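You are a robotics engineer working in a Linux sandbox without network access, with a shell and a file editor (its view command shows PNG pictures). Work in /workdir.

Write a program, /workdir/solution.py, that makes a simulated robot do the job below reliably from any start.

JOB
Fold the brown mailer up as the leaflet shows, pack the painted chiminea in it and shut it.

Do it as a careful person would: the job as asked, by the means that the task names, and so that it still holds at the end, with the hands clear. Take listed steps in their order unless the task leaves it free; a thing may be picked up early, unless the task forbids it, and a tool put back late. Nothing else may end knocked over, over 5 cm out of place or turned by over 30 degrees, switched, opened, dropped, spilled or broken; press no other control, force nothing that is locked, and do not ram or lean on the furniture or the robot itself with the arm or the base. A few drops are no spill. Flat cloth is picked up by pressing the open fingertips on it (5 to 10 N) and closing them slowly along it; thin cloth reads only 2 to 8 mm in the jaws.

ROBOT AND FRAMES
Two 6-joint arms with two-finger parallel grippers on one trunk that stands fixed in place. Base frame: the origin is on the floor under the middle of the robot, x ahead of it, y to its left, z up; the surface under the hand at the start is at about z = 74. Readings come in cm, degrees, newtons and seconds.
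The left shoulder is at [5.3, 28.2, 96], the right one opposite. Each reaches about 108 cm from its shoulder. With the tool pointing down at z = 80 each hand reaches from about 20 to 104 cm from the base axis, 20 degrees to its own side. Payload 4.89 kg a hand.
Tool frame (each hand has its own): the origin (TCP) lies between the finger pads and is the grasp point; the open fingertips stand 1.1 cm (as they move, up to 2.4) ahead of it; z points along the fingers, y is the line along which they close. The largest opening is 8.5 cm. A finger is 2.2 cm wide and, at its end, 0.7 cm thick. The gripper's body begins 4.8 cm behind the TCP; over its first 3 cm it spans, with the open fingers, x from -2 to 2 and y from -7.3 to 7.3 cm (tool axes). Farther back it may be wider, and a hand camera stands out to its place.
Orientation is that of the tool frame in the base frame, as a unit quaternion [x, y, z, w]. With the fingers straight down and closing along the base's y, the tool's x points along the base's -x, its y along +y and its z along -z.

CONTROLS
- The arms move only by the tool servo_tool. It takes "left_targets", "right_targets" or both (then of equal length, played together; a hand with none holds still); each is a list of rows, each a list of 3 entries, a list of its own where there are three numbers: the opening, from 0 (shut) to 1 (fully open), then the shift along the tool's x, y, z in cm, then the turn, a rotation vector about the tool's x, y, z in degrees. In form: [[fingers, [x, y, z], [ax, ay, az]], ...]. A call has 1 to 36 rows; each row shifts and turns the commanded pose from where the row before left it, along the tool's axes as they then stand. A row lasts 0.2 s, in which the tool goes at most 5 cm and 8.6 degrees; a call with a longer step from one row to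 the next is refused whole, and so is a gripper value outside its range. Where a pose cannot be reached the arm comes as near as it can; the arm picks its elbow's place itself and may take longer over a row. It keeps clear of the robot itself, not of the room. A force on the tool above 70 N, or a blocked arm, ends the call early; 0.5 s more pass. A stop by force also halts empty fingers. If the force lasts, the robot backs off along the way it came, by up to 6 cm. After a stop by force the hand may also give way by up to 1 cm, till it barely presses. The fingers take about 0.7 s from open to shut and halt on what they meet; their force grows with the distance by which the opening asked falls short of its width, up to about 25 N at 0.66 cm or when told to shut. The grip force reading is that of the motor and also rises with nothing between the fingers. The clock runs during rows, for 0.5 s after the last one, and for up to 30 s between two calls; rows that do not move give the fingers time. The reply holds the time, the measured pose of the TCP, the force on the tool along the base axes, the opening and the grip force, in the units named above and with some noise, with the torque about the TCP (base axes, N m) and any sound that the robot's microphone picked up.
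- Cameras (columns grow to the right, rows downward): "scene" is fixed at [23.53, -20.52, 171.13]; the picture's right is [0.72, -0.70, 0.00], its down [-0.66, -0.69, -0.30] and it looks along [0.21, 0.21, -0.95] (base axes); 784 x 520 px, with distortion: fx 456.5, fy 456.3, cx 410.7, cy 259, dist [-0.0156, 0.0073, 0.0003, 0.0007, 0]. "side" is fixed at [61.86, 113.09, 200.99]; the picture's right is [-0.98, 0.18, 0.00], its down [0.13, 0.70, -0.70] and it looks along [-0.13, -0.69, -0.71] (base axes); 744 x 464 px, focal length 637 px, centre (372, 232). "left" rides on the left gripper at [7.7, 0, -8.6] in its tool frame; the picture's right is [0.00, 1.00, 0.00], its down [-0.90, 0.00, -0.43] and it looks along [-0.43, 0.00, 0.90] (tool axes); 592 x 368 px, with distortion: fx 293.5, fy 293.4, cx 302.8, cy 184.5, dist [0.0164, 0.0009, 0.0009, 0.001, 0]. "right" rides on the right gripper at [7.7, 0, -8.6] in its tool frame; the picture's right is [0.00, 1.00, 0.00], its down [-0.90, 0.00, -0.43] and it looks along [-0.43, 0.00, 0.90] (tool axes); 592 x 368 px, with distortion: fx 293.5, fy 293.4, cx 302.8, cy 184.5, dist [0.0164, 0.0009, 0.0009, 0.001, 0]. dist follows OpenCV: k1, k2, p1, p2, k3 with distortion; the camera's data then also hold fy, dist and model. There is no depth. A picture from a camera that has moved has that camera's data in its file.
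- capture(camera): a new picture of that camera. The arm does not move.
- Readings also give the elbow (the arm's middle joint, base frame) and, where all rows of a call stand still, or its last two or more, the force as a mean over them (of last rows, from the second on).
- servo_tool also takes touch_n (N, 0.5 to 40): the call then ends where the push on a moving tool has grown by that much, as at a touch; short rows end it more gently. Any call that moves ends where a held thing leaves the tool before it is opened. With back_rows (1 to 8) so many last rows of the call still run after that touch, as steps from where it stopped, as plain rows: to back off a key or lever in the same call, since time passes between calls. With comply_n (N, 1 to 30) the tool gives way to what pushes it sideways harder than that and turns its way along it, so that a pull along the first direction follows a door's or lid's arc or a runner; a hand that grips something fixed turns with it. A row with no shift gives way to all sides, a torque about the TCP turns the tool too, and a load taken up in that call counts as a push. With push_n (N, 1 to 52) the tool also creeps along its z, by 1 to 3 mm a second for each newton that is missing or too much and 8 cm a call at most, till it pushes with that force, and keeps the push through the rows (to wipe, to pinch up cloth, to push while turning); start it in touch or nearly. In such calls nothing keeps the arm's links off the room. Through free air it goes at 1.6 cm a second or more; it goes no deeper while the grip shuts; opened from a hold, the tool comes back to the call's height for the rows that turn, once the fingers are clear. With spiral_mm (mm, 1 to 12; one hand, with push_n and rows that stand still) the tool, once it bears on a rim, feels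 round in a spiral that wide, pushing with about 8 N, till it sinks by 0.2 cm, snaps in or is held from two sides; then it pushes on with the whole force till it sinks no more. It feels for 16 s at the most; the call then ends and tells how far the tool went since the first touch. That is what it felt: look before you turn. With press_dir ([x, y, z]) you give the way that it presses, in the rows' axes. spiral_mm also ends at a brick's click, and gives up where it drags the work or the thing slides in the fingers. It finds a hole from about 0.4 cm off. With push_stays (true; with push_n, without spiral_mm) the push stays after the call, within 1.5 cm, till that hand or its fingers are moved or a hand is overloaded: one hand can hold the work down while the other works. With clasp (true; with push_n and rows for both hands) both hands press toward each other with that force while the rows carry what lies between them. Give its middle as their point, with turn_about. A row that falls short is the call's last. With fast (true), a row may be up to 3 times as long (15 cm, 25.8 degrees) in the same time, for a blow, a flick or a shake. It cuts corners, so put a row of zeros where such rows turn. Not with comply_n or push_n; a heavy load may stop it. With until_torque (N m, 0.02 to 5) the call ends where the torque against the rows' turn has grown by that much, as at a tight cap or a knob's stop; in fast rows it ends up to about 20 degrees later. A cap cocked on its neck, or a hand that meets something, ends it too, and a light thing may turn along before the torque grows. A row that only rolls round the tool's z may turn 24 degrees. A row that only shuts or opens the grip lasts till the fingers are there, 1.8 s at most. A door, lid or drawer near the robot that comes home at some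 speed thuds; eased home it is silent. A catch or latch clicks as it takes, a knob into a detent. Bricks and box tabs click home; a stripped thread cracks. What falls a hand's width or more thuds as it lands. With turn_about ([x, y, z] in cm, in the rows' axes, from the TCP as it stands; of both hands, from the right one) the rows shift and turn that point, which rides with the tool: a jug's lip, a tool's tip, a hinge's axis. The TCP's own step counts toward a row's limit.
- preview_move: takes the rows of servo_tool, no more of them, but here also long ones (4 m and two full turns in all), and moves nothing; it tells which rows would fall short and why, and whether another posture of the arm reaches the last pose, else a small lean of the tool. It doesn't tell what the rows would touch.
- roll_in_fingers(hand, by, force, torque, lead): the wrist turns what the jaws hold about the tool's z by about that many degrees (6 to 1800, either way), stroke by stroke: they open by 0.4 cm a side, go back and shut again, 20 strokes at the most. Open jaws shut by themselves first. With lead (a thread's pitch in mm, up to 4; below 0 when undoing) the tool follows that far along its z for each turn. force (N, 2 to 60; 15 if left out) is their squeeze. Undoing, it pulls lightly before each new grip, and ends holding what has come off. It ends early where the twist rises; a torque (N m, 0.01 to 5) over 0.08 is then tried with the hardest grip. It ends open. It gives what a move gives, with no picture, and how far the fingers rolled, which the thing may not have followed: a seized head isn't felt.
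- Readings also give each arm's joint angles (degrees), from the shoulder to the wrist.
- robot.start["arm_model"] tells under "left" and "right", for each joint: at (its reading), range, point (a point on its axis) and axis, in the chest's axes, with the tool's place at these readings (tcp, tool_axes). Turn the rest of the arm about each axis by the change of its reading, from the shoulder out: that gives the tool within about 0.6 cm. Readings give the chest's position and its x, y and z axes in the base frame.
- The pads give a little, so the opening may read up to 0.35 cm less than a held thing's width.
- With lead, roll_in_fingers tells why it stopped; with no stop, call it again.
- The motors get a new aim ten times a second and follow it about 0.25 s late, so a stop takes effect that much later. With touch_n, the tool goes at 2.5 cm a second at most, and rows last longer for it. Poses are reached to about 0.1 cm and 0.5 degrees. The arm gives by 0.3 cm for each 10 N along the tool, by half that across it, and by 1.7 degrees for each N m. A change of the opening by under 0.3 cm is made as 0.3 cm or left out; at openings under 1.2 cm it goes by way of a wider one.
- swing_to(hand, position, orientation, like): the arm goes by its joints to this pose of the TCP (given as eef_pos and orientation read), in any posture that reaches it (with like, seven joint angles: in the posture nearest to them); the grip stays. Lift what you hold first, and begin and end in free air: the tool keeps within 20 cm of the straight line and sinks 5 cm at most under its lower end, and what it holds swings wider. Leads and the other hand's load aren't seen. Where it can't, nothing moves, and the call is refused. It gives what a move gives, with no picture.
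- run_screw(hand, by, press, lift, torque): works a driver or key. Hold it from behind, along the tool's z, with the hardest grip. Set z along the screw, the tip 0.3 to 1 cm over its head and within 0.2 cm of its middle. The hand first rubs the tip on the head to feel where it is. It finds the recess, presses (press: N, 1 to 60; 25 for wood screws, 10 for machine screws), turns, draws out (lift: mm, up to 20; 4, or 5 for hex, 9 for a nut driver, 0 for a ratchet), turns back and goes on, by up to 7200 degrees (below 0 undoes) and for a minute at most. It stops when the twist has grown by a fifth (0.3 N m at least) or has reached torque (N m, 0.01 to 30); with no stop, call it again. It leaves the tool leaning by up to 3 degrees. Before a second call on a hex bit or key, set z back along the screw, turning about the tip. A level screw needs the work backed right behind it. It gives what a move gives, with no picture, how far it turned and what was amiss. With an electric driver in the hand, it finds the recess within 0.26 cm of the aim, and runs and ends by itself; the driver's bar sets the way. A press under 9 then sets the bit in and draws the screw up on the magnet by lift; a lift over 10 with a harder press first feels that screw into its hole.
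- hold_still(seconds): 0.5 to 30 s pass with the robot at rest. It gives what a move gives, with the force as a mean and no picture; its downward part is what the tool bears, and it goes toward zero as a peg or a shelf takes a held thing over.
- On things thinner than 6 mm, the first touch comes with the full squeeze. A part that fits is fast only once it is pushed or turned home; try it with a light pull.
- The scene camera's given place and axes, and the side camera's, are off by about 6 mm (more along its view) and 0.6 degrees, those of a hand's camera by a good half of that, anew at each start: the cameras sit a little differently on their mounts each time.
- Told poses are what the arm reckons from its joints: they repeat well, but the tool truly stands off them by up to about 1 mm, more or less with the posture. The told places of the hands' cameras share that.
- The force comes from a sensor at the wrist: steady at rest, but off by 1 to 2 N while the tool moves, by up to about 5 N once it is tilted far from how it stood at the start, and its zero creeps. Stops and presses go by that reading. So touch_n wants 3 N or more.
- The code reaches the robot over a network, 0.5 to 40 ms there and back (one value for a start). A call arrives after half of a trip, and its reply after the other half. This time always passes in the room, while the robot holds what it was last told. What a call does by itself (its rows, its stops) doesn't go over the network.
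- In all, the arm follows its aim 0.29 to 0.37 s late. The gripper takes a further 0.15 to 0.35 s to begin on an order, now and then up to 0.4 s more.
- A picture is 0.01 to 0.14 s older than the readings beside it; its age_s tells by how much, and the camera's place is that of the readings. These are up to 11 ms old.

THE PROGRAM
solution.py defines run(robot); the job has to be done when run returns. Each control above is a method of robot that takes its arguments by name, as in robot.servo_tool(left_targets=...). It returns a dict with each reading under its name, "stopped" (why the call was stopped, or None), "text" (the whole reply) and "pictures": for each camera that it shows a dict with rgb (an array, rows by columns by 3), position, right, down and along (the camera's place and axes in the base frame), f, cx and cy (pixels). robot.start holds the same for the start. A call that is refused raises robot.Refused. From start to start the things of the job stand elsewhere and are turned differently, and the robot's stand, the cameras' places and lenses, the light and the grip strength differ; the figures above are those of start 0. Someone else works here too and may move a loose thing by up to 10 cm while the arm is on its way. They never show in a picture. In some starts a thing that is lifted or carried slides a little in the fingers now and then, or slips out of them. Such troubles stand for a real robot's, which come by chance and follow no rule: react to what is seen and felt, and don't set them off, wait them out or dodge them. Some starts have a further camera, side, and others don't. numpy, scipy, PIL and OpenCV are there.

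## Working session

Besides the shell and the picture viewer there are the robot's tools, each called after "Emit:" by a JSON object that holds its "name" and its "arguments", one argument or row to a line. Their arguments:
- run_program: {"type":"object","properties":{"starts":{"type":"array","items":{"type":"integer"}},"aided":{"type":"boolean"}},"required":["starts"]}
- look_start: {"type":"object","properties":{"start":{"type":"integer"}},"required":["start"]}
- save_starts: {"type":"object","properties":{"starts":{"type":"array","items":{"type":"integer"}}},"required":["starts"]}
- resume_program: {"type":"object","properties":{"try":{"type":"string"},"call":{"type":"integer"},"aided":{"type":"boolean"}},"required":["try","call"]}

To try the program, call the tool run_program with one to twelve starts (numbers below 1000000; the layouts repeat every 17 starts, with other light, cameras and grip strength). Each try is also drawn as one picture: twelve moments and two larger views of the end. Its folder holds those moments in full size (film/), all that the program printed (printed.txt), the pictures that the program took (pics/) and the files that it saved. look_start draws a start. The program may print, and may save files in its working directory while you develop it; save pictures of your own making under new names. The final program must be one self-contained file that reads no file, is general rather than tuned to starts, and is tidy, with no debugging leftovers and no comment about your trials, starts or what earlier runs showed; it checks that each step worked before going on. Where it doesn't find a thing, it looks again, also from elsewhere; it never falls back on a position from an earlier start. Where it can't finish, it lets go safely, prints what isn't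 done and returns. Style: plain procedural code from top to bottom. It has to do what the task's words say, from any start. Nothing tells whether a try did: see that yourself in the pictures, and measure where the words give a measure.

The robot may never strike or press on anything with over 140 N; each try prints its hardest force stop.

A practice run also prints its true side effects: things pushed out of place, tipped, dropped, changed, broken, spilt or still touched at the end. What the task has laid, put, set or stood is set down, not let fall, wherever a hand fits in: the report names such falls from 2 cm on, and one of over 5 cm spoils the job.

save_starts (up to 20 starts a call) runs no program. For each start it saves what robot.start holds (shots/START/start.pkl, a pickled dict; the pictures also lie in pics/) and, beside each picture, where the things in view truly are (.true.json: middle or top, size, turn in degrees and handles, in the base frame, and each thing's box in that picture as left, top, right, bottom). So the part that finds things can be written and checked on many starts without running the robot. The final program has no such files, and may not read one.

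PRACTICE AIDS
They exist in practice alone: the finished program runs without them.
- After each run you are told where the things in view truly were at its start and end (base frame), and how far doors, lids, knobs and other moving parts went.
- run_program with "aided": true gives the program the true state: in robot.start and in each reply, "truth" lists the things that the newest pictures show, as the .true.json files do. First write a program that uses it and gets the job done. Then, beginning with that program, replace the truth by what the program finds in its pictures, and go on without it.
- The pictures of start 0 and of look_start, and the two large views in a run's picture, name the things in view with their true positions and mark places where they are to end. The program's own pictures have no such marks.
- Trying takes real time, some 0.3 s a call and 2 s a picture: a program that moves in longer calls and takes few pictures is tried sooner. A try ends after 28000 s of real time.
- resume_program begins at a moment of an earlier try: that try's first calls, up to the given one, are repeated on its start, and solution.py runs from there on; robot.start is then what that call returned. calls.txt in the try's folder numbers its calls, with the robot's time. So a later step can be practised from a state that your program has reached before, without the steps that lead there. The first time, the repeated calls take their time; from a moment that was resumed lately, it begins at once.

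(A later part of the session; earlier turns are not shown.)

```bash
cd /workdir; cat dev/stages.py
```

```text
from lib import *
def d2(az): return A(np.cos(np.radians(az)), np.sin(np.radians(az)), 0)
UP = A(0, 0, 1)
def other(h): return 'left' if h == 'right' else 'right'
def transit(h, pose, z=14, **k):
    """up, across and down"""
    p0, R0, g0 = S[h]; p1, R1, g1 = pose; top = max(74 + z, p1[2])
    if p0[2] < top - .5: move(**{h: [(A(p0[0], p0[1], top), R0, g0)]})
    move(**{h: way(h, (A(p1[0], p1[1], top), R1, g1)) + [pose]}, rest=2, **k)
def hold(h, pt, R, n=22, g=0., z=.28, top=14):
    low = (grip_points(g) @ R.T)[:, 2].min()
    transit(h, at((*pt, z - low + .7), R, g), top)
    move(**{h: [at((*pt, z - low - .5), R, g)]}, v=.15, touch_n=3)
    press(h, n)
def lead(p, az, th, roll, g):
    """flat side of the fingers leading against az, their leading tip edge at p"""
    return at(p, lean(th, az, roll), g, (1.1 if roll == 0 else -1.1, 0, 0))
def mean(h): return S['box'][1].T @ np.array(S['r'].get(h + '_mean force', S['r'][h + '_contact_force']))
def pad(p, az, th=3, g=1., roll=None):
    """outer finger's inner tip edge at p"""
    roll = roll or side_roll(az)
    return at(p, lean(th, az, roll), g, (0, np.sign(roll) * 4.25 * g, 0))
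def turn_up(h, E, az, L, top=90, n=7, first=33, names=(), ztop=14, roll=None, tries=6, g=1., th=3):
    d = d2(az); E = A(*E, 0); roll = roll or side_roll(az)
    P = lambda u, z: pad(E + d * u + UP * z, az, th, g, roll)
    here = lambda: tip(h) + lean(th, az, roll) @ A(0, np.sign(roll) * 4.25 * g, 0) - E
    sn = lambda a: np.sin(np.radians(a)); cs = lambda a: np.cos(np.radians(a))
    transit(h, P(.9, .6), ztop); f0 = mean(h)
    move(**{h: [P(.9, -.4)]}, v=.15, touch_n=3)
    z0 = here()[2]
    good = 0
    for k in range(tries):
        u = .55; f = 0; out = 'z0 %.2f' % z0
        move(**{h: [P(.9, z0), P(u, z0 - .08)]})
        for i in range(9):
            u -= np.clip((n - f) / 25, .08, .25)
            move(**{h: [P(u, z0 - .08)]}, rest=3); f = (mean(h) - f0) @ d
            if f > n - 1.2: break
        out += ' u %.2f N%.1f' % (u, f); first = 45 if good else 36
        arc = lambda a: P((L - min(a, 30) / 150) * cs(a) - L + u, z0 + (L - min(a, 30) / 150) * sn(a))
        move(**{h: [arc(a) for a in np.linspace(0, first, first // 5 + 1)[1:]]})
        f = fbox(h) - f0; out += ' -> z%.2f N%.1f Z%.1f %s' % (here()[2], f @ d, f[2], raw(*names))
        good += np.linalg.norm(f) > 2
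        if good == 2: print('  ', S['n'], out); break
        move(**{h: [P(u + .3, z0 + L * sn(first)), P(u + 1.2, z0 + L * sn(first)), P(.9, z0 + .3)]}, rest=2); print('  ', S['n'], out, 'free', raw(*names))
    else: return None
    if not top:
        move(**{h: [P(u + .3, z0 + L * sn(first)), P(u + 1.2, z0 + L * sn(first))]}, rest=2); print('   free', raw(*names)); return u + .25
    move(**{h: [P(L * cs(a) - L + .1, z0 + L * .7) for a in np.linspace(55, top, 6)]}, rest=2); print('  ', S['n'], 'up', here().round(2), (fbox(h) - f0).round(1), raw(*names), boxerr())
    return u + .25
def against(H, az, L, phi, depth, th, roll, g):
    """leading tip edge pushing a panel of length L hinged at H and folded by phi"""
    d = d2(az); a = np.radians(phi); t = np.radians(th)
    u = d * np.cos(a) + UP * np.sin(a); n = d * np.sin(a) - UP * np.cos(a)
    e = A(*H, .14) + u * L + n * .14
    p = e - depth * (u if phi > 90 - th else d * np.sin(t) + UP * np.cos(t))
    return lead(p, az, th, roll, g)
def carry(h, c1, yaw1, via=None, **k):
    """move the gripped box to centre c1, yaw1"""
    c0, B0 = S['box']; p, R, g = S[h]; y0 = boxyaw(); K = A(0, 4.1, 0)
    K0 = c0 + B0 @ K; K1 = A(*c1, 74) + rot('z', yaw1) @ K
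    path = []
    def pose(Kw, yaw):
        B = rot('z', yaw); c = Kw - B @ K
        return (c + B @ B0.T @ (p - c0), B @ B0.T @ R, g)
    Kv = K1 if via is None else A(*via, 74)
    path = [pose(Kv, y0)] + [pose(Kv, y) for y in np.linspace(y0, yaw1, int(abs(yaw1 - y0) / 8) + 2)[1:]] + [pose(K1, yaw1)]
    r = move(**{h: path}, v=2.5, w=7, rest=2, **k)
    S['box'] = (A(*c1, 74), rot('z', yaw1))
    return r
def boxerr():
    m = S['truth']['brown mailer']; c, B = S['box']
    return 'err %s %.0f' % ((B.T @ (A(*m['centre']) - c))[:2].round(1), m['yaw'] - boxyaw())
def park_chim(to, yaw1):
    t = S['truth']['painted chiminea']; c = A(*t['centre'][:2], 74); n = d2(t['yaw'] + 90)
    R = rot('z', t['yaw'] + 90) @ DOWN
    if R[0, 0] > 0: R = R @ rot('z', 180)
    p = c + n * 1.2 + UP * (.35 + 2.4)
    transit('right', (p + UP * 3, R, .7)); move(right=[(p, R, .7)], rest=1)
    move(right=[(p, R, 0.)], rest=4); print('chim grip', S['r']['right_grip_width'])
    turn = (yaw1 - t['yaw'] + 90) % 180 - 90
    q = A(*to, p[2]); R1 = rot('z', turn) @ R
    move(right=[(p + UP * .8, R, 0.), (q + UP * .8, R1, 0.), (q, R1, 0.)], v=3, rest=2)
    move(right=[(q, R1, .7)], rest=3); move(right=[(q + UP * 10, R1, .7)])
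def wallpt(X, Y, sgn, phi, r, out=.14):
    """point on the outer face of a wall hinged at Y that lay toward sgn*Y when flat"""
    a = np.radians(phi)
    return A(X, Y + sgn * (r * np.cos(a) + out * np.sin(a)), .14 + r * np.sin(a) - out * np.cos(a))
def shut(p, az, th, roll=None):
    """shut fingers, the leading corner of their tip at p"""
    roll = roll or side_roll(az)
    return at(p, lean(th, az, roll), 0., (0, -np.sign(roll) * .55, 0))
def pinch_top(h, X, Y, sgn, R, z):
    move(**{h: [at((X, Y + sgn * (.6 - 4.25 * g), z), R, g) for g in (1, 1, .85, .7, .55, .4, .25)] + [at((X, Y, z), R, .25)]}, rest=2)
    move(**{h: [at((X, Y, z), R, 0.)]}, rest=4); show('gripped', [h])
def look(): cap('side'); truebox()
def seat(h, sgn, n=10):
    p, R, g = S[h]
    move(**{h: [(p + bd(0, -.55 * sgn, -.83) * 2, R, g)]}, v=.15, touch_n=n); show('seat', [h])
def front_wall():
    truebox()
    h = 'right' if boxyaw() > -115 else 'left'; o = other(h); s = 1 if h == 'right' else -1; X = 3 * s
    hold(o, (-1.5 * s, .5), lean(50, 90, side_roll(90)), 26)
    turn_up(h, (X, -10.24), -90, 5.11, names=['F'])
    R = lean(0, -90, side_roll(-90))
    pinch_top(h, X, -5.13, -1, R, 1.5)
    lift_off(o, 14)
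    return h
def lid_up():
    look(); X = -2
    hold('right', (2.5, 12.3), lean(50, -90, side_roll(-90)), 26)
    turn_up('left', (X, 24.6), 90, 4.41, names=['B', 'lid', 'tuck'])
    R = lean(0, 90, side_roll(90))
    pinch_top('left', X, 20.19, 1, R, 1.9)
    lift_off('right', 8); hold('right', (16, 0), lean(35, 0, 0), 26); show('flap', ['right'])
    save('tuck')
def lid_over(X=-2):
    R = lean(0, 90, side_roll(90))
    G = lambda phi, g=0.: at(wallpt(X, 5.13, 1, phi, np.interp(phi, (0, 20), (15.06, 14.85)), 0) + A(0, 0, 1.8), R, g)
    move(left=[G(phi) for phi in np.arange(5, 101, 5)]); show('lid', ['left'])
    move(left=[G(phi) for phi in np.arange(90, 54, -10)] + [G(55, .6)] * 5 + [at((X, 15, 19), R, .6), at((X, 20, 19), R, 0.)], rest=2); show('free', ['left'])
    X = 2; path = [shut(wallpt(X, 5.13, 1, phi, r), 90, th) for phi, r, th in
        ((40, 14, 25), (50, 14, 25), (60, 13.5, 25), (70, 13, 25), (80, 12, 25), (90, 11, 25), (100, 9, 25), (110, 6.5, 22), (120, 4.6, 18), (130, 4.6, 15), (142, 4.6, 12))]
    move(left=[shut((X, 21.5, 16), 90, 20), shut((X, 20.5, 9.5), 90, 20)] + path[:5]); show('80', ['left'])
    move(left=path[5:9]); show('120', ['left'])
    move(left=path[9:], rest=2); show('138', ['left']); seat('left', 1)
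    move(left=path[-2:7:-1] + [shut((X, 11, 5), 90, 10), shut((X, 13, 20), 90, 3)], v=2.5); show('free', ['left'])
    lift_off('right', 14)
def front_over(h='left'):
    look(); o = other(h); s = 1 if o == 'right' else -1; X = 3 * s
    hold(o, (16 * s, 0), lean(35, 90 - 90 * s, 0), 26)
    path = [shut((X, -9.4, 1.6), -90, 5), shut((X, -7.6, 2.9), -90, 5)] + [shut(wallpt(X, -5.13, -1, phi, 4.5), -90, 12) for phi in (90, 100, 110, 120, 130, 142)]
    transit(h, path[0], 10)
    move(**{h: path}, rest=2); show('front over', [h]); seat(h, -1)
    move(**{h: path[-2:1:-1] + [shut((X, -6.5, 4.2), -90, 12), shut((X, -6.5, 9), -90, 3)]}); show('free', [h])
    lift_off(o, 14)
def grip_wall(h, X=2.6, top=14):
    R = lean(0, -90, side_roll(-90))
    transit(h, at((X, -6.3, 1.2), R, .8), top)
    move(**{h: [at((X, -6.3, .7), R, .8), at((X, -5.9, .7), R, .6), at((X, -5.5, .7), R, .4), at((X, -5.13, .7), R, .2), at((X, -5.13, .7), R, 0.)]}, rest=5)
def let_go(h):
    move(**{h: [shifted(h, (0, 0, 0), .7)]}, rest=3); lift_off(h, 9)
def sd(a): return np.sin(np.radians(a))
def cd(a): return np.cos(np.radians(a))
def ear_path(s, t, top=172, r=3.6, z=1.0):
    """s: right/left, t: back/front"""
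    az = 90 - 90 * s; R = lean(45, az, side_roll(az)); out = []
    for e in [-15] + list(np.linspace(0, top, 13)):
        k = .14 + 1.1 * abs(cd(e)) + .45 * max(sd(e), 0) + (.9 if e < 0 else 0)
        out.append(at((s * (7.97 + r * cd(e) + k * sd(e)), t * (5.13 - r * sd(e) + k * cd(e)), z), R, 0.))
    return out
def floor_pose(s): return (-1.5 * s, -1.3), lean(25, 90 + 90 * s, 180)
def ears(s, top=172):
    h = 'right' if s > 0 else 'left'; n = 'R' if s > 0 else 'L'
    for t in (-1, 1):
        path = ear_path(s, t, top); p0 = path[0]; out = lambda p, *d: (p[0] + bd(*d), p[1], 0.)
        if t < 0: transit(h, out(p0, 3 * s, 0, 2), 12)
        else: move(**{h: [out(p0, 8 * s, -8, 8), out(p0, 8 * s, 0, 6), out(p0, 3 * s, 0, 1)]})
        move(**{h: path}, rest=2); show('ear', [h])
        move(**{h: [out(path[-1], 0, -t * 1.2, 2), out(path[-1], 2 * s, -t * 2, 7.5)]}, rest=2); show('free', [h])
def inner(s, X, z, w, th):
    """inner finger's pad edge at X, z"""
    az = 90 - 90 * s; roll = side_roll(az)
    return at((s * X, 0, z), lean(th, az, roll), w / 8.5, (0, -np.sign(roll) * w / 2, 0))
def roll_path(s, w=4.8):
    up = [inner(s, 8.33 + R * cd(a) + 1.25, max(.3, .14 + R * sd(a) - 1.5), w, th) for R, a, th in ((11.6, 9, 0), (10.9, 9, 0), (10.4, 17, 0), (10, 25, 0), (9.8, 35, 0), (9.8, 45, 0), (9.8, 55, 2), (9.9, 65, 4))]
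    over = [inner(s, X, z, w, th) for X, z, th in ((11.5, 7.9, 6), (9.5, 8.2, 8), (7.5, 8.4, 10), (6.0, 8.1, 10), (4.9, 7.2, 10), (4.3, 6.3, 10), (4.0, 5.45, 10))]
    down = []
    for a in np.linspace(10, 84, 13):
        X = 7.65 - 3.65 * cd(a) - .14 * sd(a); z = 5.24 - 3.65 * sd(a) + .14 * cd(a)
        down.append(inner(s, X, z, np.interp(a, (10, 40), (8.75, 8.5)) - X, np.interp(a, (20, 60), (10, 0))))
    return up, over, down
def ski(s):
    h = 'right' if s > 0 else 'left'; n = 'R' if s > 0 else 'L'; names = [n + 'o', n + 't', n + 'i']
    turn_up(h, (19.35 * s, 0), 90 - 90 * s, 5.5, top=0, names=names, g=.75, th=4, ztop=10)
def seat(h, sgn, n=30):
    p, R, g = S[h]
    move(**{h: [(p + bd(0, -.35 * sgn, -.94) * 3.2, R, g)]}, v=.15, touch_n=n); show('seat', [h])
def seat(h, sgn, n=35):
    p, R, g = S[h]
    move(**{h: [S[h]]}, rest=12, push_n=n, press_dir=list(R.T @ bd(0, -.35 * sgn, -.94))); show('seat', [h])
def flatten(h, X, sgn, secs=12, r=4.5):
    az = 90 * sgn; out = ''; n = 'B' if sgn > 0 else 'F'
    for phi in range(146, 200, 5):
        q = move(**{h: [shut(wallpt(X, 5.13 * sgn, sgn, phi, r), az, 12)]}, rest=2); f = np.linalg.norm(fbox(h))
        out += ' z%.2f %.0fN %s' % (tip(h)[2], f, raw(n))
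        if q['stopped'] or f > 42 or (tip(h)[2] < 1.75 and f > 15): break
    print(S['n'], out, boxerr()); call('hold_still', seconds=secs)
def lid_up():
    look(); X = -2
    hold('right', (2.5, 12.3), lean(50, -90, side_roll(-90)), 26)
    turn_up('left', (X, 24.6), 90, 4.41, names=['B', 'lid', 'tuck'])
    R = lean(0, 90, side_roll(90))
    pinch_top('left', X, 20.19, 1, R, 1.9)
    lift_off('right', 8); hold('right', (16, 0), lean(35, 0, 0), 26); show('flap', ['right'])
    save('tuck')
def lid_over(X=-2):
    R = lean(0, 90, side_roll(90))
    G = lambda phi, g=0.: at(wallpt(X, 5.13, 1, phi, np.interp(phi, (0, 20), (15.06, 14.85)), 0) + A(0, 0, 1.8), R, g)
    move(left=[G(phi) for phi in np.arange(5, 101, 5)])
    move(left=[G(phi) for phi in np.arange(90, 54, -10)] + [G(55, .6)] * 5 + [at((X, 15, 19), R, .6), at((X, 20, 19), R, 0.)], rest=2)
    X = 5; path = [shut(wallpt(X, 5.13, 1, phi, r), 90, th) for phi, r, th in
        ((40, 14, 25), (50, 14, 25), (60, 13.5, 25), (70, 13, 25), (80, 12, 25), (90, 11, 25), (100, 9, 25), (110, 6.5, 22), (120, 4.6, 18), (130, 4.5, 15), (138, 4.5, 12))]
    move(left=[shut((X, 21.5, 16), 90, 20), shut((X, 20.5, 9.5), 90, 20)] + path); show('138', ['left'])
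    flatten('left', X, 1); show('flat', ['left'])
    move(left=path[-1:7:-1] + [shut((X, 8, 4.5), 90, 15), shut((X, 11, 5), 90, 10), shut((X, 13, 20), 90, 3)], v=2.5); show('free', ['left'])
    lift_off('right', 14)
def front_over(h='right'):
    look(); o = other(h); s = 1 if o == 'right' else -1; X = 3 * s
    hold(o, (10.5 * s, 2), lean(45, 90 - 90 * s, 0), 26)
    path = [shut((X, -10.4, 1.2), -90, 5), shut((X, -9.4, 1.6), -90, 5), shut((X, -7.6, 2.9), -90, 5)] + [shut(wallpt(X, -5.13, -1, phi, 4.5), -90, 12) for phi in (90, 100, 110, 120, 130, 138)]
    transit(h, path[0], 10)
    move(**{h: path}, rest=2); show('front over', [h]); flatten(h, X, -1)
    move(**{h: path[:2:-1] + [shut((X, -6.5, 4.2), -90, 12), shut((X, -6.5, 9), -90, 3)]}); show('free', [h])
    lift_off(o, 14)
def flatten(h, X, sgn, th, secs=10, r=4.5):
    az = 90 * sgn; out = ''; n = 'B' if sgn > 0 else 'F'
    for phi in range(150, 200, 6):
        q = move(**{h: [shut(wallpt(X, 5.13 * sgn, sgn, phi, r), az, th)]}, rest=2); f = np.linalg.norm(fbox(h))
        z = tip(h)[2] + .55 * sd(th)
        out += ' z%.2f %.0fN %s' % (z, f, raw(n))
        if q['stopped'] or f > 42 or (z < 1.9 and f > 12): break
    print(S['n'], out, boxerr()); call('hold_still', seconds=secs)
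def front_wall():
    truebox()
    h = 'right' if boxyaw() > -115 else 'left'; o = other(h); s = 1 if h == 'right' else -1; X = 3 * s
    hold(o, (-1.5 * s, .7), lean(50, 90, side_roll(90)), 26)
    turn_up(h, (X, -10.24), -90, 5.11, top=75, names=['F'])
    path = [shut((X, -10.4, 1.2), -90, 5), shut((X, -9.4, 1.6), -90, 5), shut((X, -7.6, 2.9), -90, 10)] + [shut(wallpt(X, -5.13, -1, phi, 4.5), -90, 18) for phi in (90, 100, 110, 120, 130, 140)]
    move(**{h: [pad((X, -10.2, 4), -90), pad((X, -10.2, 7), -90), shut((X, -10.4, 7), -90, 5)]}, rest=3)
    move(**{h: path}); flatten(h, X, -1, 18)
    move(**{h: path[:2:-1] + [shut((X, -6.5, 4.2), -90, 12), shut((X, -6.5, 7), -90, 3)]}); show('free', [h])
    R = lean(0, -90, side_roll(-90))
    move(**{h: [at((X, -5.4, 7), R, .4)] * 3 + [at((X, -5.4, 1.6), R, .4), at((X, -5.13, 1.6), R, 0.)]}, rest=4); show('gripped', [h])
    lift_off(o, 14)
    return h
def let_go(h):
    move(**{h: [shifted(h, (0, 0, 0), .4)]}, rest=3); lift_off(h, 9)
def grip_wall(h, X=2.6, top=14):
    R = lean(0, -90, side_roll(-90))
    transit(h, at((X, -5.13, 7), R, .4), top)
    move(**{h: [at((X, -5.13, 1.6), R, .4), at((X, -5.13, 1.6), R, 0.)]}, rest=4)
def lid_up():
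    look(); X = -2
    hold('right', (2.5, 12.3), lean(50, -90, side_roll(-90)), 26)
    turn_up('left', (X, 24.6), 90, 4.41, names=['B', 'lid', 'tuck'])
    R = lean(0, 90, side_roll(90))
    pinch_top('left', X, 20.19, 1, R, 1.9)
    lift_off('right', 8)
< truncated lines 250-256 >
...((X, 15, 19), R, .6), at((X, 20, 19), R, 0.)], rest=2); show('free', ['left'])
    X = 0; path = [shut(wallpt(X, 5.13, 1, phi, r), 90, th) for phi, r, th in
        ((40, 14, 25), (50, 14, 25), (60, 13, 28), (70, 11, 32), (80, 8, 38), (90, 5, 42), (100, 4.5, 42), (110, 4.5, 42), (120, 4.5, 42), (130, 4.5, 42), (140, 4.5, 42))]
    move(left=[shut((X, 21.5, 16), 90, 20), shut((X, 20.5, 9.5), 90, 20)] + path[:6]); show('90', ['left'])
    move(left=path[6:]); show('140', ['left'])
    flatten('left', X, 1, 42); show('flat', ['left']); cap('side')
    move(left=path[-1:4:-1] + [shut((X, 9, 5), 90, 42), shut((X, 14, 7), 90, 35), shut((X, 19, 12), 90, 15), shut((X, 19, 22), 90, 3)], v=2.5); show('free', ['left'])
    lift_off('right', 14)
def tilt(bx, by, ydir):
    """fingers down, the body bx, by (degrees) to the right and back; closing along ydir"""
    return frame(-A(np.tan(np.radians(bx)), np.tan(np.radians(by)), 1), ydir)
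def lid_over(X=-2):
    hold('right', (12.7, -2.0), tilt(0, -20, (-1, 0, 0)), 26); show('stop', ['right'])
    R = lean(0, 90, side_roll(90))
    G = lambda phi, g=0.: at(wallpt(X, 5.13, 1, phi, np.interp(phi, (0, 20), (15.06, 14.85)), 0) + A(0, 0, 1.8), R, g)
    move(left=[G(phi) for phi in np.arange(5, 126, 5)]); show('up', ['left']); call('hold_still', seconds=8)
    move(left=[G(phi) for phi in np.arange(115, 74, -10)] + [G(75, .5)] * 4 + [at((X, 9, 21), R, .5), at((X, 18, 21), R, 0.)], rest=2); show('free', ['left'])
    X = 3; path = [shut(wallpt(X, 5.13, 1, phi, 4.5), 90, th) for phi, th in ((60, 40), (75, 40), (90, 38), (100, 33), (110, 27), (120, 22), (130, 18), (140, 18))]
    move(left=[shut((X, 18, 16), 90, 20), shut((X, 13, 7), 90, 35)] + path[:3]); show('90', ['left'])
    move(left=path[3:]); show('140', ['left'])
    flatten('left', X, 1, 18); show('flat', ['left']); cap('side')
    move(left=path[-1:1:-1] + [shut((X, 12, 6), 90, 35), shut((X, 19, 12), 90, 15), shut((X, 19, 22), 90, 3)], v=2.5); show('free', ['left'])
    move(right=[shifted('right', bd(3, -3, 14))]); sync('right')
def ear_path(s, t, top=172, r=3.6, z=1.0):
    """s: right/left, t: back/front"""
    az = 90 - 90 * s; R = lean(45, az, side_roll(az)); out = []
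    for e in [-60] + list(np.linspace(-45, top, 16)):
        k = .14 + 1.1 * abs(cd(e)) + .45 * max(sd(e), 0) + (.6 if e < -50 else 0)
        out.append(at((s * (7.97 + r * cd(e) + k * sd(e)), t * (5.13 - r * sd(e) + k * cd(e)), z), R, 0.))
    return out
def ear_path(s, t, top=168, r=3.6, z=1.0):
    """s: right/left, t: back/front"""
    az = 90 - 90 * s; roll = side_roll(az); R = lean(48, az, roll)
    out = [at((s * 15, t * 11.5, z + 1.5), R, 0.), at((s * 10.9, t * 11.5, z), R, 0.), at((s * 10.9, t * 7.5, z), R, 0.)]
    for e in np.linspace(0, top, 13):
        k = 1.1 * abs(cd(e)) + .45 * sd(e) + .05
        R = lean(48, az - (s * np.interp(e, (110, 168), (0, 12)) if t > 0 else 0), roll)
        out.append(at((s * (7.97 + r * cd(e) + k * sd(e)), t * (5.13 - r * sd(e) + k * cd(e)), z), R, 0.))
    return out
def ears(s, top=168, secs=2):
    h = 'right' if s > 0 else 'left'; n = 'R' if s > 0 else 'L'
    for t in (-1, 1):
        path = ear_path(s, t, top); p0 = path[0]; out = lambda p, *d: (p[0] + bd(*d), p[1], 0.)
        if t < 0: transit(h, p0, 12)
        else: move(**{h: [out(p0, 0, -10, 5), p0]})
        move(**{h: path}, rest=2); show('ear', [h]); call('hold_still', seconds=secs)
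        move(**{h: [out(path[-1], 0, -t * 1.2, 2), out(path[-1], 2 * s, -t * 2, 7.5)]}, rest=2); show('free', [h])
def ski(s):
    h = 'right' if s > 0 else 'left'; n = 'R' if s > 0 else 'L'; names = [n + 'o', n + 't', n + 'i']; az = 90 - 90 * s
    turn_up(h, (19.35 * s, 0), az, 5.5, top=80, names=names, g=.75, th=4, ztop=10)
    move(**{h: [pad((s * 20, 0, 4), az, 4, .75), pad((s * 26, 0, 7), az, 4, .75)]}, rest=2)
def astride(s, Y, z, th, w):
    return at((s * 7.99, Y, z), tilt(0, -th, (-1, 0, 0)), w / 8.5)
def side(s):
    h = 'right' if s > 0 else 'left'; n = 'R' if s > 0 else 'L'
    def rep(t): print(S['n'], t, tip(h), fbox(h), raw(n + 'o', n + 't', n + 'i'), S['r'][h + '_grip_width'])
    mv = lambda p, **k: move(**{h: p}, **k)
    ski(s); up, over, down = roll_path(s)
    mv([inner(s, 21.5, 5, 4.8, 0), inner(s, 21, .8, 4.8, 0)], rest=2)
    mv([inner(s, 19.2, 1, 4.8, 0), inner(s, 18.2, 2.4, 4.8, 0)], v=.5); rep('pick')
    mv(up[4:] + over[:4], v=1); rep('over')
    mv(over[4:] + down, v=2); rep('down')
    mv([astride(s, 0, 1.9, 0, 1.4), astride(s, 1.5, 2.3, 25, 1.4), astride(s, 3, 2.4, 50, 1.4)], v=1, w=5, rest=2); rep('lean')
    mv([astride(s, 3, 1.75, 50, 1.4)], v=.5, rest=2); rep('touch')
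    mv([astride(s, 3, 1.75, 50, 0)], rest=5); rep('shut')
    for z in np.arange(1.0, -1, -.3):
        r = mv([astride(s, 3, z, 50, 0)], rest=2); rep('down')
        if r['stopped'] or fbox(h)[2] > 50 or 'click' in r['text']: break
    mv([astride(s, 3, z + .3, 50, 1.3)], rest=4); rep('loose')
    mv([astride(s, 3, 2.6, 50, 1.3), astride(s, 3, 2.6, 50, 2.5)], rest=2)
    mv([astride(s, 1, 8, 30, 2.5)], rest=2); rep('free')
def aside(h):
    s = 1 if h == 'right' else -1; p, R, g = S[h]
    move(**{h: [(A(p[0], p[1], max(p[2], 90)), R, g)]}); sync(h)
    go(**{h: (A(42, 10 - 28 * s, 98), DOWN @ rot('z', 0), g)})
def ear(s, t, top=168, secs=2):
    h = 'right' if s > 0 else 'left'
    path = ear_path(s, t, top); out = lambda p, *d: (p[0] + bd(*d), p[1], 0.)
    transit(h, out(path[0], 3 * s, 0, 3) if t > 0 else path[0], 12)
    r = move(**{h: path}, rest=2); assert not r['bad']; call('hold_still', seconds=secs)
    move(**{h: [out(path[-1], 0, -t * 1.2, 2), out(path[-1], 2 * s, -t * 2, 7.5)]}, rest=2); show('ear free', [h])
def aside(h):
    s = 1 if h == 'right' else -1; p, R, g = S[h]
    move(**{h: [(A(p[0], p[1], max(p[2], 88)) - bd(0, 1, 0), R, g)]}); sync(h)
    go(**{h: (A(42, 9 - 26 * s, 96), DOWN, g)})
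def holder(h):
    hold(h, *floor_pose(1 if h == 'left' else -1), n=20)
def recarry(x, y):
    look(); grip_wall('right'); carry('right', (x, y), -90); let_go('right'); look(); print('carried', boxerr())
def side(s):
    h = 'right' if s > 0 else 'left'; n = 'R' if s > 0 else 'L'; Y = 3.4
    def rep(t): print(S['n'], t, tip(h), fbox(h), raw(n + 'o', n + 't', n + 'i'), S['r'][h + '_grip_width'])
    mv = lambda p, **k: move(**{h: p}, **k)
    ski(s); up, over, down = roll_path(s)
    mv([inner(s, 21.5, 5, 4.8, 0), inner(s, 21, .8, 4.8, 0)], rest=2)
    mv([inner(s, 19.2, 1, 4.8, 0), inner(s, 18.2, 2.4, 4.8, 0)], v=.5); rep('pick')
    mv(up[4:] + over[:4], v=1); rep('over')
    mv(over[4:] + down, v=2); rep('down')
    mv([astride(s, 0, 1.9, 0, 1.4), astride(s, 1.5, 2.3, 25, 1.4), astride(s, Y, 2.4, 50, 1.4)], v=1, w=5)
    mv([astride(s, Y, 1.75, 50, 1.4)], v=.5, rest=2)
    mv([astride(s, Y, 1.75, 50, 0)], rest=5); rep('shut')
    for z in np.arange(.7, -1, -.3):
        r = mv([astride(s, Y, z, 50, 0)], rest=2); rep('down')
        if r['stopped'] or fbox(h)[2] > 50 or 'click' in r['text']: break
    mv([astride(s, Y, z + .3, 50, 1.3)], rest=4); rep('loose')
    mv([astride(s, Y, 2.6, 50, 1.3), astride(s, Y, 2.6, 50, 2.5)], rest=2)
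    mv([astride(s, 1, 8, 30, 2.5)], rest=2); rep('free')
def roll_path(s):
    up = [inner(s, 8.33 + R * cd(a) + .55 * cd(th), .14 + R * sd(a) - .55 * sd(th), w, th) for R, a, th, w in
          ((9.4, 6, 42, 0), (8.6, 12, 42, 0), (8.3, 22, 40, 0), (8.2, 32, 35, 0), (8.2, 42, 30, 1), (8.2, 52, 25, 2), (8.2, 62, 20, 3), (8.2, 72, 15, 4), (8.2, 84, 10, 4.8))]
    over = [inner(s, X, z, 4.8, 10) for X, z in ((7.5, 8.4), (6.0, 8.1), (4.9, 7.2), (4.3, 6.3), (4.0, 5.45))]
    down = []
    for a in np.linspace(10, 79, 12):
        X = 7.65 - 3.65 * cd(a) - .14 * sd(a); z = 5.24 - 3.65 * sd(a) + .14 * cd(a)
        down.append(inner(s, X, z, np.interp(a, (10, 40), (8.75, 8.6)) - X, np.interp(a, (20, 60), (10, 0))))
    return up, over, down
def side(s, wq=.55, verbose=False):
    h = 'right' if s > 0 else 'left'; n = 'R' if s > 0 else 'L'; Y = 3.4
    def rep(t): print(S['n'], t, tip(h), fbox(h), raw(n + 'o', n + 't', n + 'i'), S['r'][h + '_grip_width'], S['r'][h + '_grasp_force'])
    mv = lambda p, **k: move(**{h: p}, **k)
    ski(s); up, over, down = roll_path(s)
    mv([inner(s, 23, 4, 0, 30), inner(s, 21.5, .7, 0, 42)], rest=2)
    if verbose:
        for p in up: mv([p], v=1, rest=1); rep('up')
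    else: mv(up, v=1); rep('up')
    mv(over + down, v=2); rep('down')
    A_ = lambda Y, z, th, w: at((s * (8.55 - max(w, 1.1) / 2), Y, z), tilt(0, -th, (-1, 0, 0)), w / 8.5)
    mv([A_(0, 1.9, 0, 1.8), A_(1.5, 2.3, 25, 1.8), A_(Y, 2.5, 50, 1.8)], v=1, w=5)
    mv([A_(Y, 1.95, 50, 1.8)], v=.5, rest=2); rep('near')
    mv([A_(Y, 1.95, 50, 1.3), A_(Y, 1.95, 50, wq)], rest=5); rep('shut')
    for z in np.arange(1.2, -1, -.3):
        r = mv([A_(Y, z, 50, wq)], rest=2); rep('down')
        if r['stopped'] or fbox(h)[2] > 50 or 'click' in r['text']: break
    mv([A_(Y, .6, 50, 1.3)], rest=4); rep('loose')
    mv([A_(Y, 2.6, 50, 1.3), astride(s, Y, 2.6, 50, 2.5)], rest=2)
    mv([astride(s, 1, 8, 30, 2.5)], rest=2); rep('free')
def pack():
    t = S['truth']['painted chiminea']; c = A(*t['centre'][:2], 74); n = d2(t['yaw'] + 90)
    R = rot('z', t['yaw'] + 90) @ DOWN
    if R[1, 0] > 0: R = R @ rot('z', 180)
    p = c + n * 1.6 + UP * (.6 + 2.35)
    transit('right', (p + UP * 3, R, .6)); move(right=[(p, R, .6)], rest=1)
    move(right=[(p, R, 0.)], rest=4); w = S['r']['right_grip_width']; print('chim grip', w)
    k = (R.T @ n)[0]; R1 = frame(A(0, 0, -1), A(0, -1, 0))
    if R1[0, 0] < 0: R1 = R1 @ rot('z', 180)
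    P = lambda Y, z, g=0.: at((1.6 * k, Y, z), R1, g)
    move(right=[(p + UP * 8, R, 0.), P(-1.5, 8.6), P(-.6, 3), P(-.6, 1.4)], v=3, rest=2)
    move(right=[P(-.6, .3)], v=.15, touch_n=4); show('down', ['right'])
    g = (w + .9) / 8.5
    move(right=[shifted('right', (0, 0, .1), g)], rest=4); move(right=[shifted('right', bd(0, -.3, 3)), shifted('right', bd(0, -1.5, 9))], v=2); sync('right')
    print(S['truth']['painted chiminea'])
def lid_pose(h, b, a, w, X=None, tau=0, d=0):
    """pinch of the lid leaning back by b, fingertips at a from its hinge and d on along the tuck folded by tau"""
    s = 1 if h == 'right' else -1; X = 2.5 * s if X is None else X
    u = A(0, sd(b), cd(b)); t = A(0, sd(b - tau), cd(b - tau))
    R = np.column_stack([A(s, 0, 0), np.cross(-t, A(s, 0, 0)), -t])
    return at(A(X, 5.13, 5.24) + u * a + t * d, R, w / 8.5)
def hold_lid(h, b):
    transit(h, lid_pose(h, b - 5, 17, 5), 24)
    move(**{h: [lid_pose(h, b, 14, 5), lid_pose(h, b, 8.2, 4)]}, v=2.5, rest=1)
    move(**{h: [lid_pose(h, b, 8.2, 0)]}, rest=4); show('lid held', [h])
    move(**{h: [lid_pose(h, x, 8.2, 0) for x in np.linspace(b, 0, 5)[1:]]}, rest=2); show('upright', [h])
def wing(s, top=168, secs=2, r=3.3, z=11.2, th=65):
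    h = 'right' if s > 0 else 'left'; az = 90 - 90 * s; roll = side_roll(az); R = lean(th, az, roll)
    out = [at((s * 15, 7.5, z + 1), R, 0.), at((s * 10.5, 7.3, z), R, 0.)]
    for e in np.linspace(0, top, 13):
        k = 1.1 * abs(cd(e)) + .45 * sd(e) + .05
        R = lean(th, az - s * np.interp(e, (110, 168), (0, 10)), roll)
        out.append(at((s * (7.2 + r * cd(e) + k * sd(e)), 5.13 - r * sd(e) + k * cd(e), z), R, 0.))
    transit(h, at((s * 18, 5, z + 3), lean(th, az, roll), 0.), 18)
    q = move(**{h: out}, v=2, rest=2); show('wing', [h]); call('hold_still', seconds=secs)
    move(**{h: [at((s * 4.5, 1, z), R, 0.), at((s * 5, -1.5, z), R, 0.), at((s * 14, -2, z + 3), R, 0.)]}, v=2, rest=2); show('free', [h])
def hold_top(h, n=14):
    s = 1 if h == 'right' else -1; az = 90 - 90 * s
    hold(h, (s * 7.75, -1.), lean(40, az, side_roll(az)), n, z=5.38, top=12); show('top', [h])
def straddle(lam, tau, s1=3.5, s2=2.9, th=None, w=None, X=0., gap=0.):
    C = A(5.13, 5.24) + 9.95 * A(-cd(lam), sd(lam)); k = lam - tau
    P1 = C - s1 * A(-cd(lam), sd(lam)) + (.14 + gap) * A(sd(lam), cd(lam)); P2 = C + s2 * A(-cd(k), sd(k)) + .14 * A(sd(k), cd(k))
    e = P2 - P1
    if th is None: th = np.degrees(np.arctan2(e[1], -e[0]))
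    if w is None: w = np.linalg.norm(e)
    z = A(0, -sd(th), -cd(th)); R = np.column_stack([A(1, 0, 0), np.cross(z, A(1, 0, 0)), z])
    return at((X, *(P1 + w / 2 * A(-cd(th), sd(th)))), R, w / 8.5)
def tuck(top=105, b1=25):
    h = 'right'; T = lambda b, tau, w=0, d=1.7: lid_pose(h, b, 9.95, w, tau=tau, d=d)
    move(right=[lid_pose(h, 0, 8.2, 1.4)] * 4 + [T(0, 0, 1.4)], v=1.5, rest=1); move(right=[T(0, 0)], rest=4); show('tuck held', [h])
    move(right=[T(b1 * min(1, t / 60), t) for t in np.linspace(0, top, 15)[1:]], w=6, rest=4); show('tuck over', [h])
    move(right=[T(15, t) for t in np.linspace(top, 55, 7)[1:]] + [T(15, 55, 3)] * 4 + [T(15, 55, 3, 7)], w=6, rest=2); show('tuck free', [h])
def close(v=False):
    h = 'right'
    first = [straddle(l, 55, th=th, w=8.2, gap=gp) for l, th, gp in ((105, 10, 2), (105, 10, .6), (95, 12, 0), (85, 16, 0), (75, 22, 0), (65, 28, 0), (54, 34, 0))]
    p = first[0]; move(right=[shifted(h, bd(0, -2, 7), 8.2 / 8.5)]); move(right=way(h, (p[0] + UP * 9, p[1], p[2])) + first, v=2.5, rest=1); show('54', [h])
    move(right=[straddle(54, 55, th=34, w=5.8)], rest=4); show('jaws', [h])
    steps = [(52, 55), (48, 64), (44, 73), (40, 82), (36, 91), (33, 99), (30, 106), (27, 107), (24, 106), (21.5, 105)]
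    for l, t in steps:
        move(right=[straddle(l, t)], v=1, w=4, rest=2); print(l, t, fbox(h), S['r']['right_grip_width'], raw('lid', 'tuck', 'Rw', 'Lw', 'F'))
    save('l'); cap('left')
    for l, th, w in ((21.5, -25, 5.5), (17, -15, 6.5), (12, -8, 6.5), (6, -3, 6.5), (0, 0, 6.5), (-3, 0, 6.5)):
        move(right=[straddle(l, 90, th=th, w=w)], v=1, w=4, rest=3); print(l, fbox(h), S['r']['right_grip_width'], raw('lid', 'tuck', 'Rw', 'Lw', 'F'))
    call('hold_still', seconds=15)
    move(right=[shifted(h, (0, 0, 8))], v=1, rest=2); show('off')
def close(top=118, secs=15):
    h = 'right'
    first = [straddle(l, 55, th=th, w=8.2, gap=gp) for l, th, gp in ((105, 10, 2), (105, 10, .6), (95, 12, 0), (85, 16, 0), (75, 22, 0), (65, 28, 0), (54, 34, 0))]
    p = first[0]; move(right=[shifted(h, bd(0, -2, 7), 8.2 / 8.5)]); move(right=way(h, (p[0] + UP * 9, p[1], p[2])) + first, v=2.5, rest=1); show('54', [h])
    move(right=[straddle(54, 55, th=34, w=5.8)], rest=4); show('jaws', [h])
    steps = [(52, 55), (48, 66), (44, 78), (40, 90), (36, 100), (33, 110), (30, top), (26, top), (22, top), (19, top - 3)]
    for l, t in steps:
        move(right=[straddle(l, t, s2=2.6)], v=1, w=4, rest=2); print(l, t, fbox(h), S['r']['right_grip_width'], raw('lid', 'tuck', 'B', 'F'))
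    save('l'); cap('left')
    for l, th, w in ((19, -25, 5.5), (15, -15, 6.5), (10, -8, 6.5), (5, -3, 6.5), (0, 0, 6.5), (-3, 0, 6.5)):
        move(right=[straddle(l, 90, th=th, w=w)], v=1, w=4, rest=3); print(l, fbox(h), S['r']['right_grip_width'], raw('lid', 'tuck', 'B', 'F'))
    call('hold_still', seconds=secs)
    move(right=[shifted(h, (0, 0, 8))], v=1, rest=2); show('off')
```

```bash
cd /workdir; cat solution.py; cat dev/vis.py dev/mont.py dev/boxm.py dev/layouts.py dev/lg.py; sed -n 245,260p dev/stages.py; ls runs | tail -5; ls shots/0 shots/0/pics; cat shots/0/pics/000_scene.true.json | head -c 2500
```

```text
import sys,re; sys.path.insert(0,'/workdir/dev')
from stages import *
def run(robot):
    load(robot,'063_start16','m')
    close(); aside('left'); aside('right'); cap('side'); print(raw('lid','tuck','B','F')); call('hold_still',seconds=30); cap('side'); print(raw('lid','tuck','B','F'))
import cv2, json, numpy as np
def load(path):
    c=json.load(open(path.replace('.png','.json')))
    c={k:(np.array(v,float) if isinstance(v,list) else v) for k,v in c.items()}
    c['rgb']=cv2.imread(path)[:,:,::-1].copy()
    return c
def project(c,P):
    P=np.asarray(P,float)-c['position']
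    z=P@c['along']; x=P@c['right']/z; y=P@c['down']/z
    if 'dist' in c:
        k1,k2,p1,p2,k3=c['dist']; r2=x*x+y*y; k=1+k1*r2+k2*r2*r2+k3*r2**3
        x,y=x*k+2*p1*x*y+p2*(r2+2*x*x), y*k+p1*(r2+2*y*y)+2*p2*x*y
    return np.stack([c['cx']+c['f']*x, c['cy']+c.get('fy',c['f'])*y],-1)
def rect(c,ctr,yaw,xr,yr,s,z):
    xs=np.arange(xr[0],xr[1],1/s); ys=np.arange(yr[1],yr[0],-1/s)
    X,Y=np.meshgrid(xs,ys); a=np.radians(yaw)
    P=np.stack([ctr[0]+X*np.cos(a)-Y*np.sin(a),ctr[1]+X*np.sin(a)+Y*np.cos(a),np.full_like(X,z)],-1)
    uv=project(c,P).astype(np.float32)
    return cv2.remap(c['rgb'],uv[...,0],uv[...,1],cv2.INTER_CUBIC)
import sys,glob,cv2,numpy as np,json,os
sys.path.insert(0,'/workdir/dev')
from vis import *
# usage: mont.py run cams(comma) x,y,z halfsize first last
run=glob.glob('/workdir/runs/%s*'%sys.argv[1])[0]; cams=sys.argv[2].split(',')
P=np.array(eval(sys.argv[3]),float); hs=float(sys.argv[4])
fs=[f for f in sorted(glob.glob(run+'/pics/*.png')) if f.split('_')[-1][:-4] in cams and not os.path.basename(f).startswith('000')]
if len(sys.argv)>5: fs=eval('fs[%s]'%sys.argv[5])
W=int(os.environ.get('W',400)); NC=int(os.environ.get('NC',4)); out=[]
for f in fs:
    c=load(f); im=c['rgb'][:,:,::-1]
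    if 'left' in f or 'right' in f:
        t=np.zeros((W,W,3),np.uint8); k=cv2.resize(im,(W,W*368//592),interpolation=cv2.INTER_AREA); t[:k.shape[0]]=k
    else:
        u=project(c,P); r=c['f']*hs/np.linalg.norm(P-c['position']); s=W/(2*r)
        t=cv2.warpAffine(im,np.array([[s,0,W/2-s*u[0]],[0,s,W/2-s*u[1]]]),(W,W),flags=cv2.INTER_CUBIC)
    t=((t/255.)**.7*255).astype(np.uint8)
    cv2.putText(t,os.path.basename(f)[:-4],(4,14),0,.5,(0,0,255),1); out.append(t)
NC=min(NC,len(out))
while len(out)%NC: out.append(out[0]*0)
cv2.imwrite('/tmp/a.png',np.vstack([np.hstack(out[i:i+NC]) for i in range(0,len(out),NC)]))
from lib import *
def _hinge(M, p, axis, deg):
    R = Rot.from_rotvec(A(*axis) * np.radians(deg)).as_matrix(); p = A(*p, .14); T = np.eye(4); T[:3, :3] = R; T[:3, 3] = p - R @ p
    return M @ T
def panels(**a):
    g = lambda k: a.get(k, 0); I = np.eye(4); out = {}
    rect = lambda x0, x1, y0, y1: [(x0, y0), (x1, y0), (x1, y1), (x0, y1)]
    F = _hinge(I, (0, -5.13), (-1, 0, 0), g('F')); B = _hinge(I, (0, 5.13), (1, 0, 0), g('B'))
    L = _hinge(B, (0, 10.24), (1, 0, 0), g('lid')); T = _hinge(L, (0, 20.19), (1, 0, 0), g('tuck'))
    out['floor'] = (I, rect(-8.33, 8.33, -5.13, 5.13)); out['F'] = (F, rect(-7.97, 7.97, -10.24, -5.13)); out['B'] = (B, rect(-7.97, 7.97, 5.13, 10.24))
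    out['lid'] = (L, rect(-7.2, 7.2, 10.24, 20.19)); out['tuck'] = (T, [(-6.7, 20.19), (6.7, 20.19), (6.7, 22.8), (6.1, 24.1), (4.8, 24.6), (-4.8, 24.6), (-6.1, 24.1), (-6.7, 22.8)])
    for n, s in (('R', 1), ('L', -1)):
        m = lambda P: [(s * x, y) for x, y in P]; ax = (0, -s, 0)
        for w, M, t in (('F', F, -1), ('B', B, 1)):
            out[n + w + 'e'] = (_hinge(M, (s * 7.97, 0), ax, g(n + w + 'e')), m([(7.97, 5.5 * t), (12.85, 5.5 * t), (12.85, 8.6 * t), (10.3, 10 * t), (7.97, 10 * t)]))
        out[n + 'w'] = (_hinge(L, (s * 7.2, 0), ax, g(n + 'w')), m([(7.2, 10.3), (9, 10.8), (10.6, 12.2), (11.45, 14.5), (11.45, 17.9), (7.2, 19.4)]))
        O = _hinge(I, (s * 8.33, 0), ax, g(n + 'o')); Tp = _hinge(O, (s * 13.43, 0), ax, g(n + 't')); In = _hinge(Tp, (s * 14.11, 0), ax, g(n + 'i'))
        out[n + 'o'] = (O, m(rect(8.33, 13.43, -5.3, 5.3))); out[n + 't'] = (Tp, m(rect(13.43, 14.11, -5.2, 5.2))); out[n + 'i'] = (In, m([(14.11, -4.9), (19.1, -4.6), (19.1, 4.6), (14.11, 4.9)]))
    return out
def pdist(P, M, poly):
    Q = (P - M[:3, 3]) @ M[:3, :3] - A(0, 0, .14); V = np.array(poly); W = np.roll(V, -1, 0); e = W - V
    r = Q[:, None, :2] - V; t = np.clip((r * e).sum(2) / (e * e).sum(1), 0, 1); d = np.linalg.norm(r - t[..., None] * e, axis=2).min(1)
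    cr = e[:, 0] * r[..., 1] - e[:, 1] * r[..., 0]; d[(cr >= 0).all(1) | (cr <= 0).all(1)] = 0
    return np.hypot(d, Q[:, 2]) - .14
def bcloud(pose):
    c, B = S['box']; p, R, g = pose; g = round(g, 2)
    return ((grip_points(g) + A(0, 0, tipz(g))) @ R.T + p - c) @ B
def clear(pose, lim=1., **a):
    P = bcloud(pose); d = {k: pdist(P, *v).min() for k, v in panels(**a).items()}; d['table'] = P[:, 2].min()
    return ' '.join('%s:%.2f' % kv for kv in d.items() if kv[1] < lim)
def now():
    T = S['truth']; return {s: T['brown mailer ' + k]['now'] for k, s in SHORT.items() if 'brown mailer ' + k in T}
def draw(poses, name='/tmp/a.png', views=((0, 2), (1, 2), (0, 1)), sc=14, **a):
    ims = []
    for i, j in views:
        im = np.full((36 * sc, 44 * sc, 3), 255, np.uint8); oj = 33 if j == 2 else 18
        px = lambda Q: np.column_stack([(Q[:, i] + 22) * sc, (oj - Q[:, j]) * sc]).astype(np.int32)
        for k, (M, poly) in panels(**a).items():
            cv2.polylines(im, [px(np.column_stack([poly, np.full(len(poly), .14)]) @ M[:3, :3].T + M[:3, 3])], True, (30, 90, 150), 1, cv2.LINE_AA)
        for pose, col in zip(poses, ((200, 0, 0), (0, 140, 0), (0, 0, 200), (0, 0, 0))):
            for u in px(bcloud(pose)): cv2.circle(im, tuple(map(int, u)), 0, col)
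        ims.append(im)
    cv2.imwrite(name, np.hstack(ims))
import sys,json,glob,cv2,numpy as np,pickle
sys.path.insert(0,'/workdir/dev')
from vis import *
out=[]
for s in range(17):
    T={}
    for f in glob.glob('shots/%d/pics/*.true.json'%s):
        d=json.load(open(f))
        for t in (d if isinstance(d,list) else d['things']): T[t['name']]=t
    L=T['mailer leaflet']; a=np.radians(L['yaw']); u=np.array([np.cos(a),np.sin(a)]); v=np.array([-u[1],u[0]])
    c=np.array(L['centre'][:2]); 
    print(s,'box',T['brown mailer']['centre'][:2],T['brown mailer']['yaw'],'chim',T['painted chiminea']['centre'][:2],T['painted chiminea']['yaw'],'leaf',(c-u*21-v*L['size'][1]/2).round(),(c+u*21-v*L['size'][1]/2).round(), 'side' if glob.glob('shots/%d/pics/*side.png'%s) else '')
    c=load('shots/%d/pics/000_scene.png'%s)
    im=rect(c,(0,0),-90,(-75,45),(0,100),2.6,74)[:,:,::-1].copy()
    im=((im/255.)**.7*255).astype(np.uint8)
    for x in range(0,100,20): cv2.line(im,(0,int((100-x)*2.6)),(8,int((100-x)*2.6)),(0,0,255),1)
    cv2.circle(im,(int(75*2.6),int((100-45)*2.6)),2,(0,0,255),-1)
    cv2.putText(im,str(s),(4,14),0,.5,(0,0,255),1); out.append(im)
out+=[out[0]*0]*3
cv2.imwrite('/tmp/a.png',np.vstack([np.hstack(out[i:i+5]) for i in range(0,20,5)]))
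import re,sys,glob
run=glob.glob('/workdir/runs/%s*'%sys.argv[1])[0]; a,b=int(sys.argv[2]),int(sys.argv[3]); hs=sys.argv[4] if len(sys.argv)>4 else 'left|right'
t=('\n'+open(run+'/log.txt').read()).split('\n#')[1:]
for x in t:
    L=x.split('\n'); n=int(L[0].split()[0])
    if a<=n<=b:
        print(L[0][:60],*[l.replace('_eef_pos','').replace('_contact_force',' F').replace('right','r').replace('left','l') for l in L[1:] if re.match(r'(%s)_(eef|contact|ft)'%hs,l)],*[l[:60] for l in L[1:] if l and not re.match(r'(time|left|right|chest|truth)',l)])
    hold('right', (2.5, 12.3), lean(50, -90, side_roll(-90)), 26)
    turn_up('left', (X, 24.6), 90, 4.41, names=['B', 'lid', 'tuck'])
    R = lean(0, 90, side_roll(90))
    pinch_top('left', X, 20.19, 1, R, 1.9)
    lift_off('right', 8)
    save('tuck')
def lid_over(X=-2):
    hold('right', (0, -1.0), lean(20, -90, 180), 26); show('floor', ['right'])
    R = lean(0, 90, side_roll(90))
    G = lambda phi, g=0.: at(wallpt(X, 5.13, 1, phi, np.interp(phi, (0, 20), (15.06, 14.85)), 0) + A(0, 0, 1.8), R, g)
    move(left=[G(phi) for phi in np.arange(5, 91, 5)]); show('up', ['left']); call('hold_still', seconds=5)
    move(left=[G(phi) for phi in np.arange(80, 54, -10)] + [G(55, .6)] * 5 + [at((X, 15, 19), R, .6), at((X, 20, 19), R, 0.)], rest=2); show('free', ['left'])
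    X = 0; path = [shut(wallpt(X, 5.13, 1, phi, r), 90, th) for phi, r, th in
        ((40, 14, 25), (50, 14, 25), (60, 13, 28), (70, 11, 32), (80, 8, 38), (90, 5, 42), (100, 4.5, 42), (110, 4.5, 42), (120, 4.5, 42), (130, 4.5, 42), (140, 4.5, 42))]
    move(left=[shut((X, 21.5, 16), 90, 20), shut((X, 20.5, 9.5), 90, 20)] + path[:6]); show('90', ['left'])
    move(left=path[6:]); show('140', ['left'])
060_start16
061_start16
062_start16
063_start16
064_start16
shots/0:
pics
start.pkl

shots/0/pics:
000_left.json
000_left.png
000_left.true.json
000_right.json
000_right.png
000_right.true.json
000_scene.json
000_scene.png
000_scene.true.json
000_side.json
000_side.png
000_side.true.json
{"time_s": 0.0, "things": [{"name": "brown mailer", "centre": [38.2, 6.2, 74.1], "size": [16.6, 10.3, 0.3], "yaw": -60.0, "tilt": 0, "foot_top_z": [74.0, 74.3], "box": [336, 235, 421, 298]}, {"name": "painted chiminea", "centre": [35.3, -16.8, 75.3], "size": [5.4, 8.1, 2.6], "yaw": 17.0, "tilt": 0, "foot_top_z": [74.0, 76.6], "box": [424, 335, 464, 369]}, {"name": "brown mailer inside", "top": [38.5, 6.4, 74.3], "size": [12.2, 7.6], "yaw": -60.0}, {"name": "brown mailer tuck flap", "centre": [57.6, 17.4, 74.1], "handles": [[58.8, 18.1, 74.1]], "moves": "turns", "axis": [0.5, -0.87, 0.0], "pivot": [55.7, 16.3, 74.1], "now": -0.0, "shut_open": [90.0, 0.0], "box": [377, 166, 435, 194]}, {"name": "mailer leaflet", "centre": [76.6, 1.1, 87.3], "size": [42.0, 19.3, 26.5], "yaw": -82.0, "tilt": 0, "foot_top_z": [74.0, 100.5], "box": [418, 30, 659, 255]}, {"name": "brown mailer lid", "centre": [51.4, 13.8, 74.1], "moves": "turns", "axis": [0.5, -0.87, 0.0], "pivot": [47.0, 11.3, 74.1], "now": -0.0, "shut_open": [90.0, 0.0], "box": [362, 180, 435, 233]}, {"name": "brown mailer left lid wing", "centre":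 [47.0, 21.7, 74.1], "handles": [[47.1, 23.6, 74.1]], "moves": "turns", "axis": [0.87, 0.5, 0.0], "pivot": [47.6, 20.0, 74.1], "now": 0.0, "shut_open": [90.0, 0.0], "box": [351, 181, 374, 215]}, {"name": "brown mailer right lid wing", "centre": [55.9, 6.0, 74.1], "handles": [[57.7, 5.2, 74.1]], "moves": "turns", "axis": [-0.87, -0.5, 0.0], "pivot": [54.8, 7.5, 74.1], "now": 0.0, "shut_open": [90.0, 0.0], "box": [423, 198, 449, 233]}, {"name": "brown mailer right inner wall", "centre": [46.4, -8.2, 74.1], "handles": [[47.3, -9.7, 74.1]], "moves": "turns", "axis": [-0.87, -0.5, 0.0], "pivot": [45.2, -6.0, 74.1], "now": 0.0, "shut_open": [90.0, 0.0], "box": [434, 263, 466, 309]}, {"name": "brown mailer back wall", "centre": [44.8, 10.1, 74.1], "moves": "turns", "axis": [0.5, -0.87, 0.0], "pivot": [42.6, 8.8, 74.1], "now": -0.0, "shut_open": [90.0, 0.0], "box": [352, 215, 426, 254]}, {"name": "brown mailer right wall top", "centre": [45.0, -5.7, 74.1], "moves": "turns", "axis": [-0.87, -0.5, 0.0], "pivot": [44.8, -5.4, 74.1], "now": -0.0, "shut_open": [90.0, 0.0], "box": [431, 262, 446, 304]}, {"name": "brown mailer left back ear", "centre": [39.6, 18.8, 74.1], "handles": [[38.4, 20.1, 74.1]], "moves": "turns", "axis": [0.87, 0.5, 0.0], "pivot": [40.9, 17.0, 74.1], "now": 0.0, "shut_open": [90.0, 0.0], "box": [333, 215, 359, 234]}, {"name": "brown mailer right outer wall"
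```

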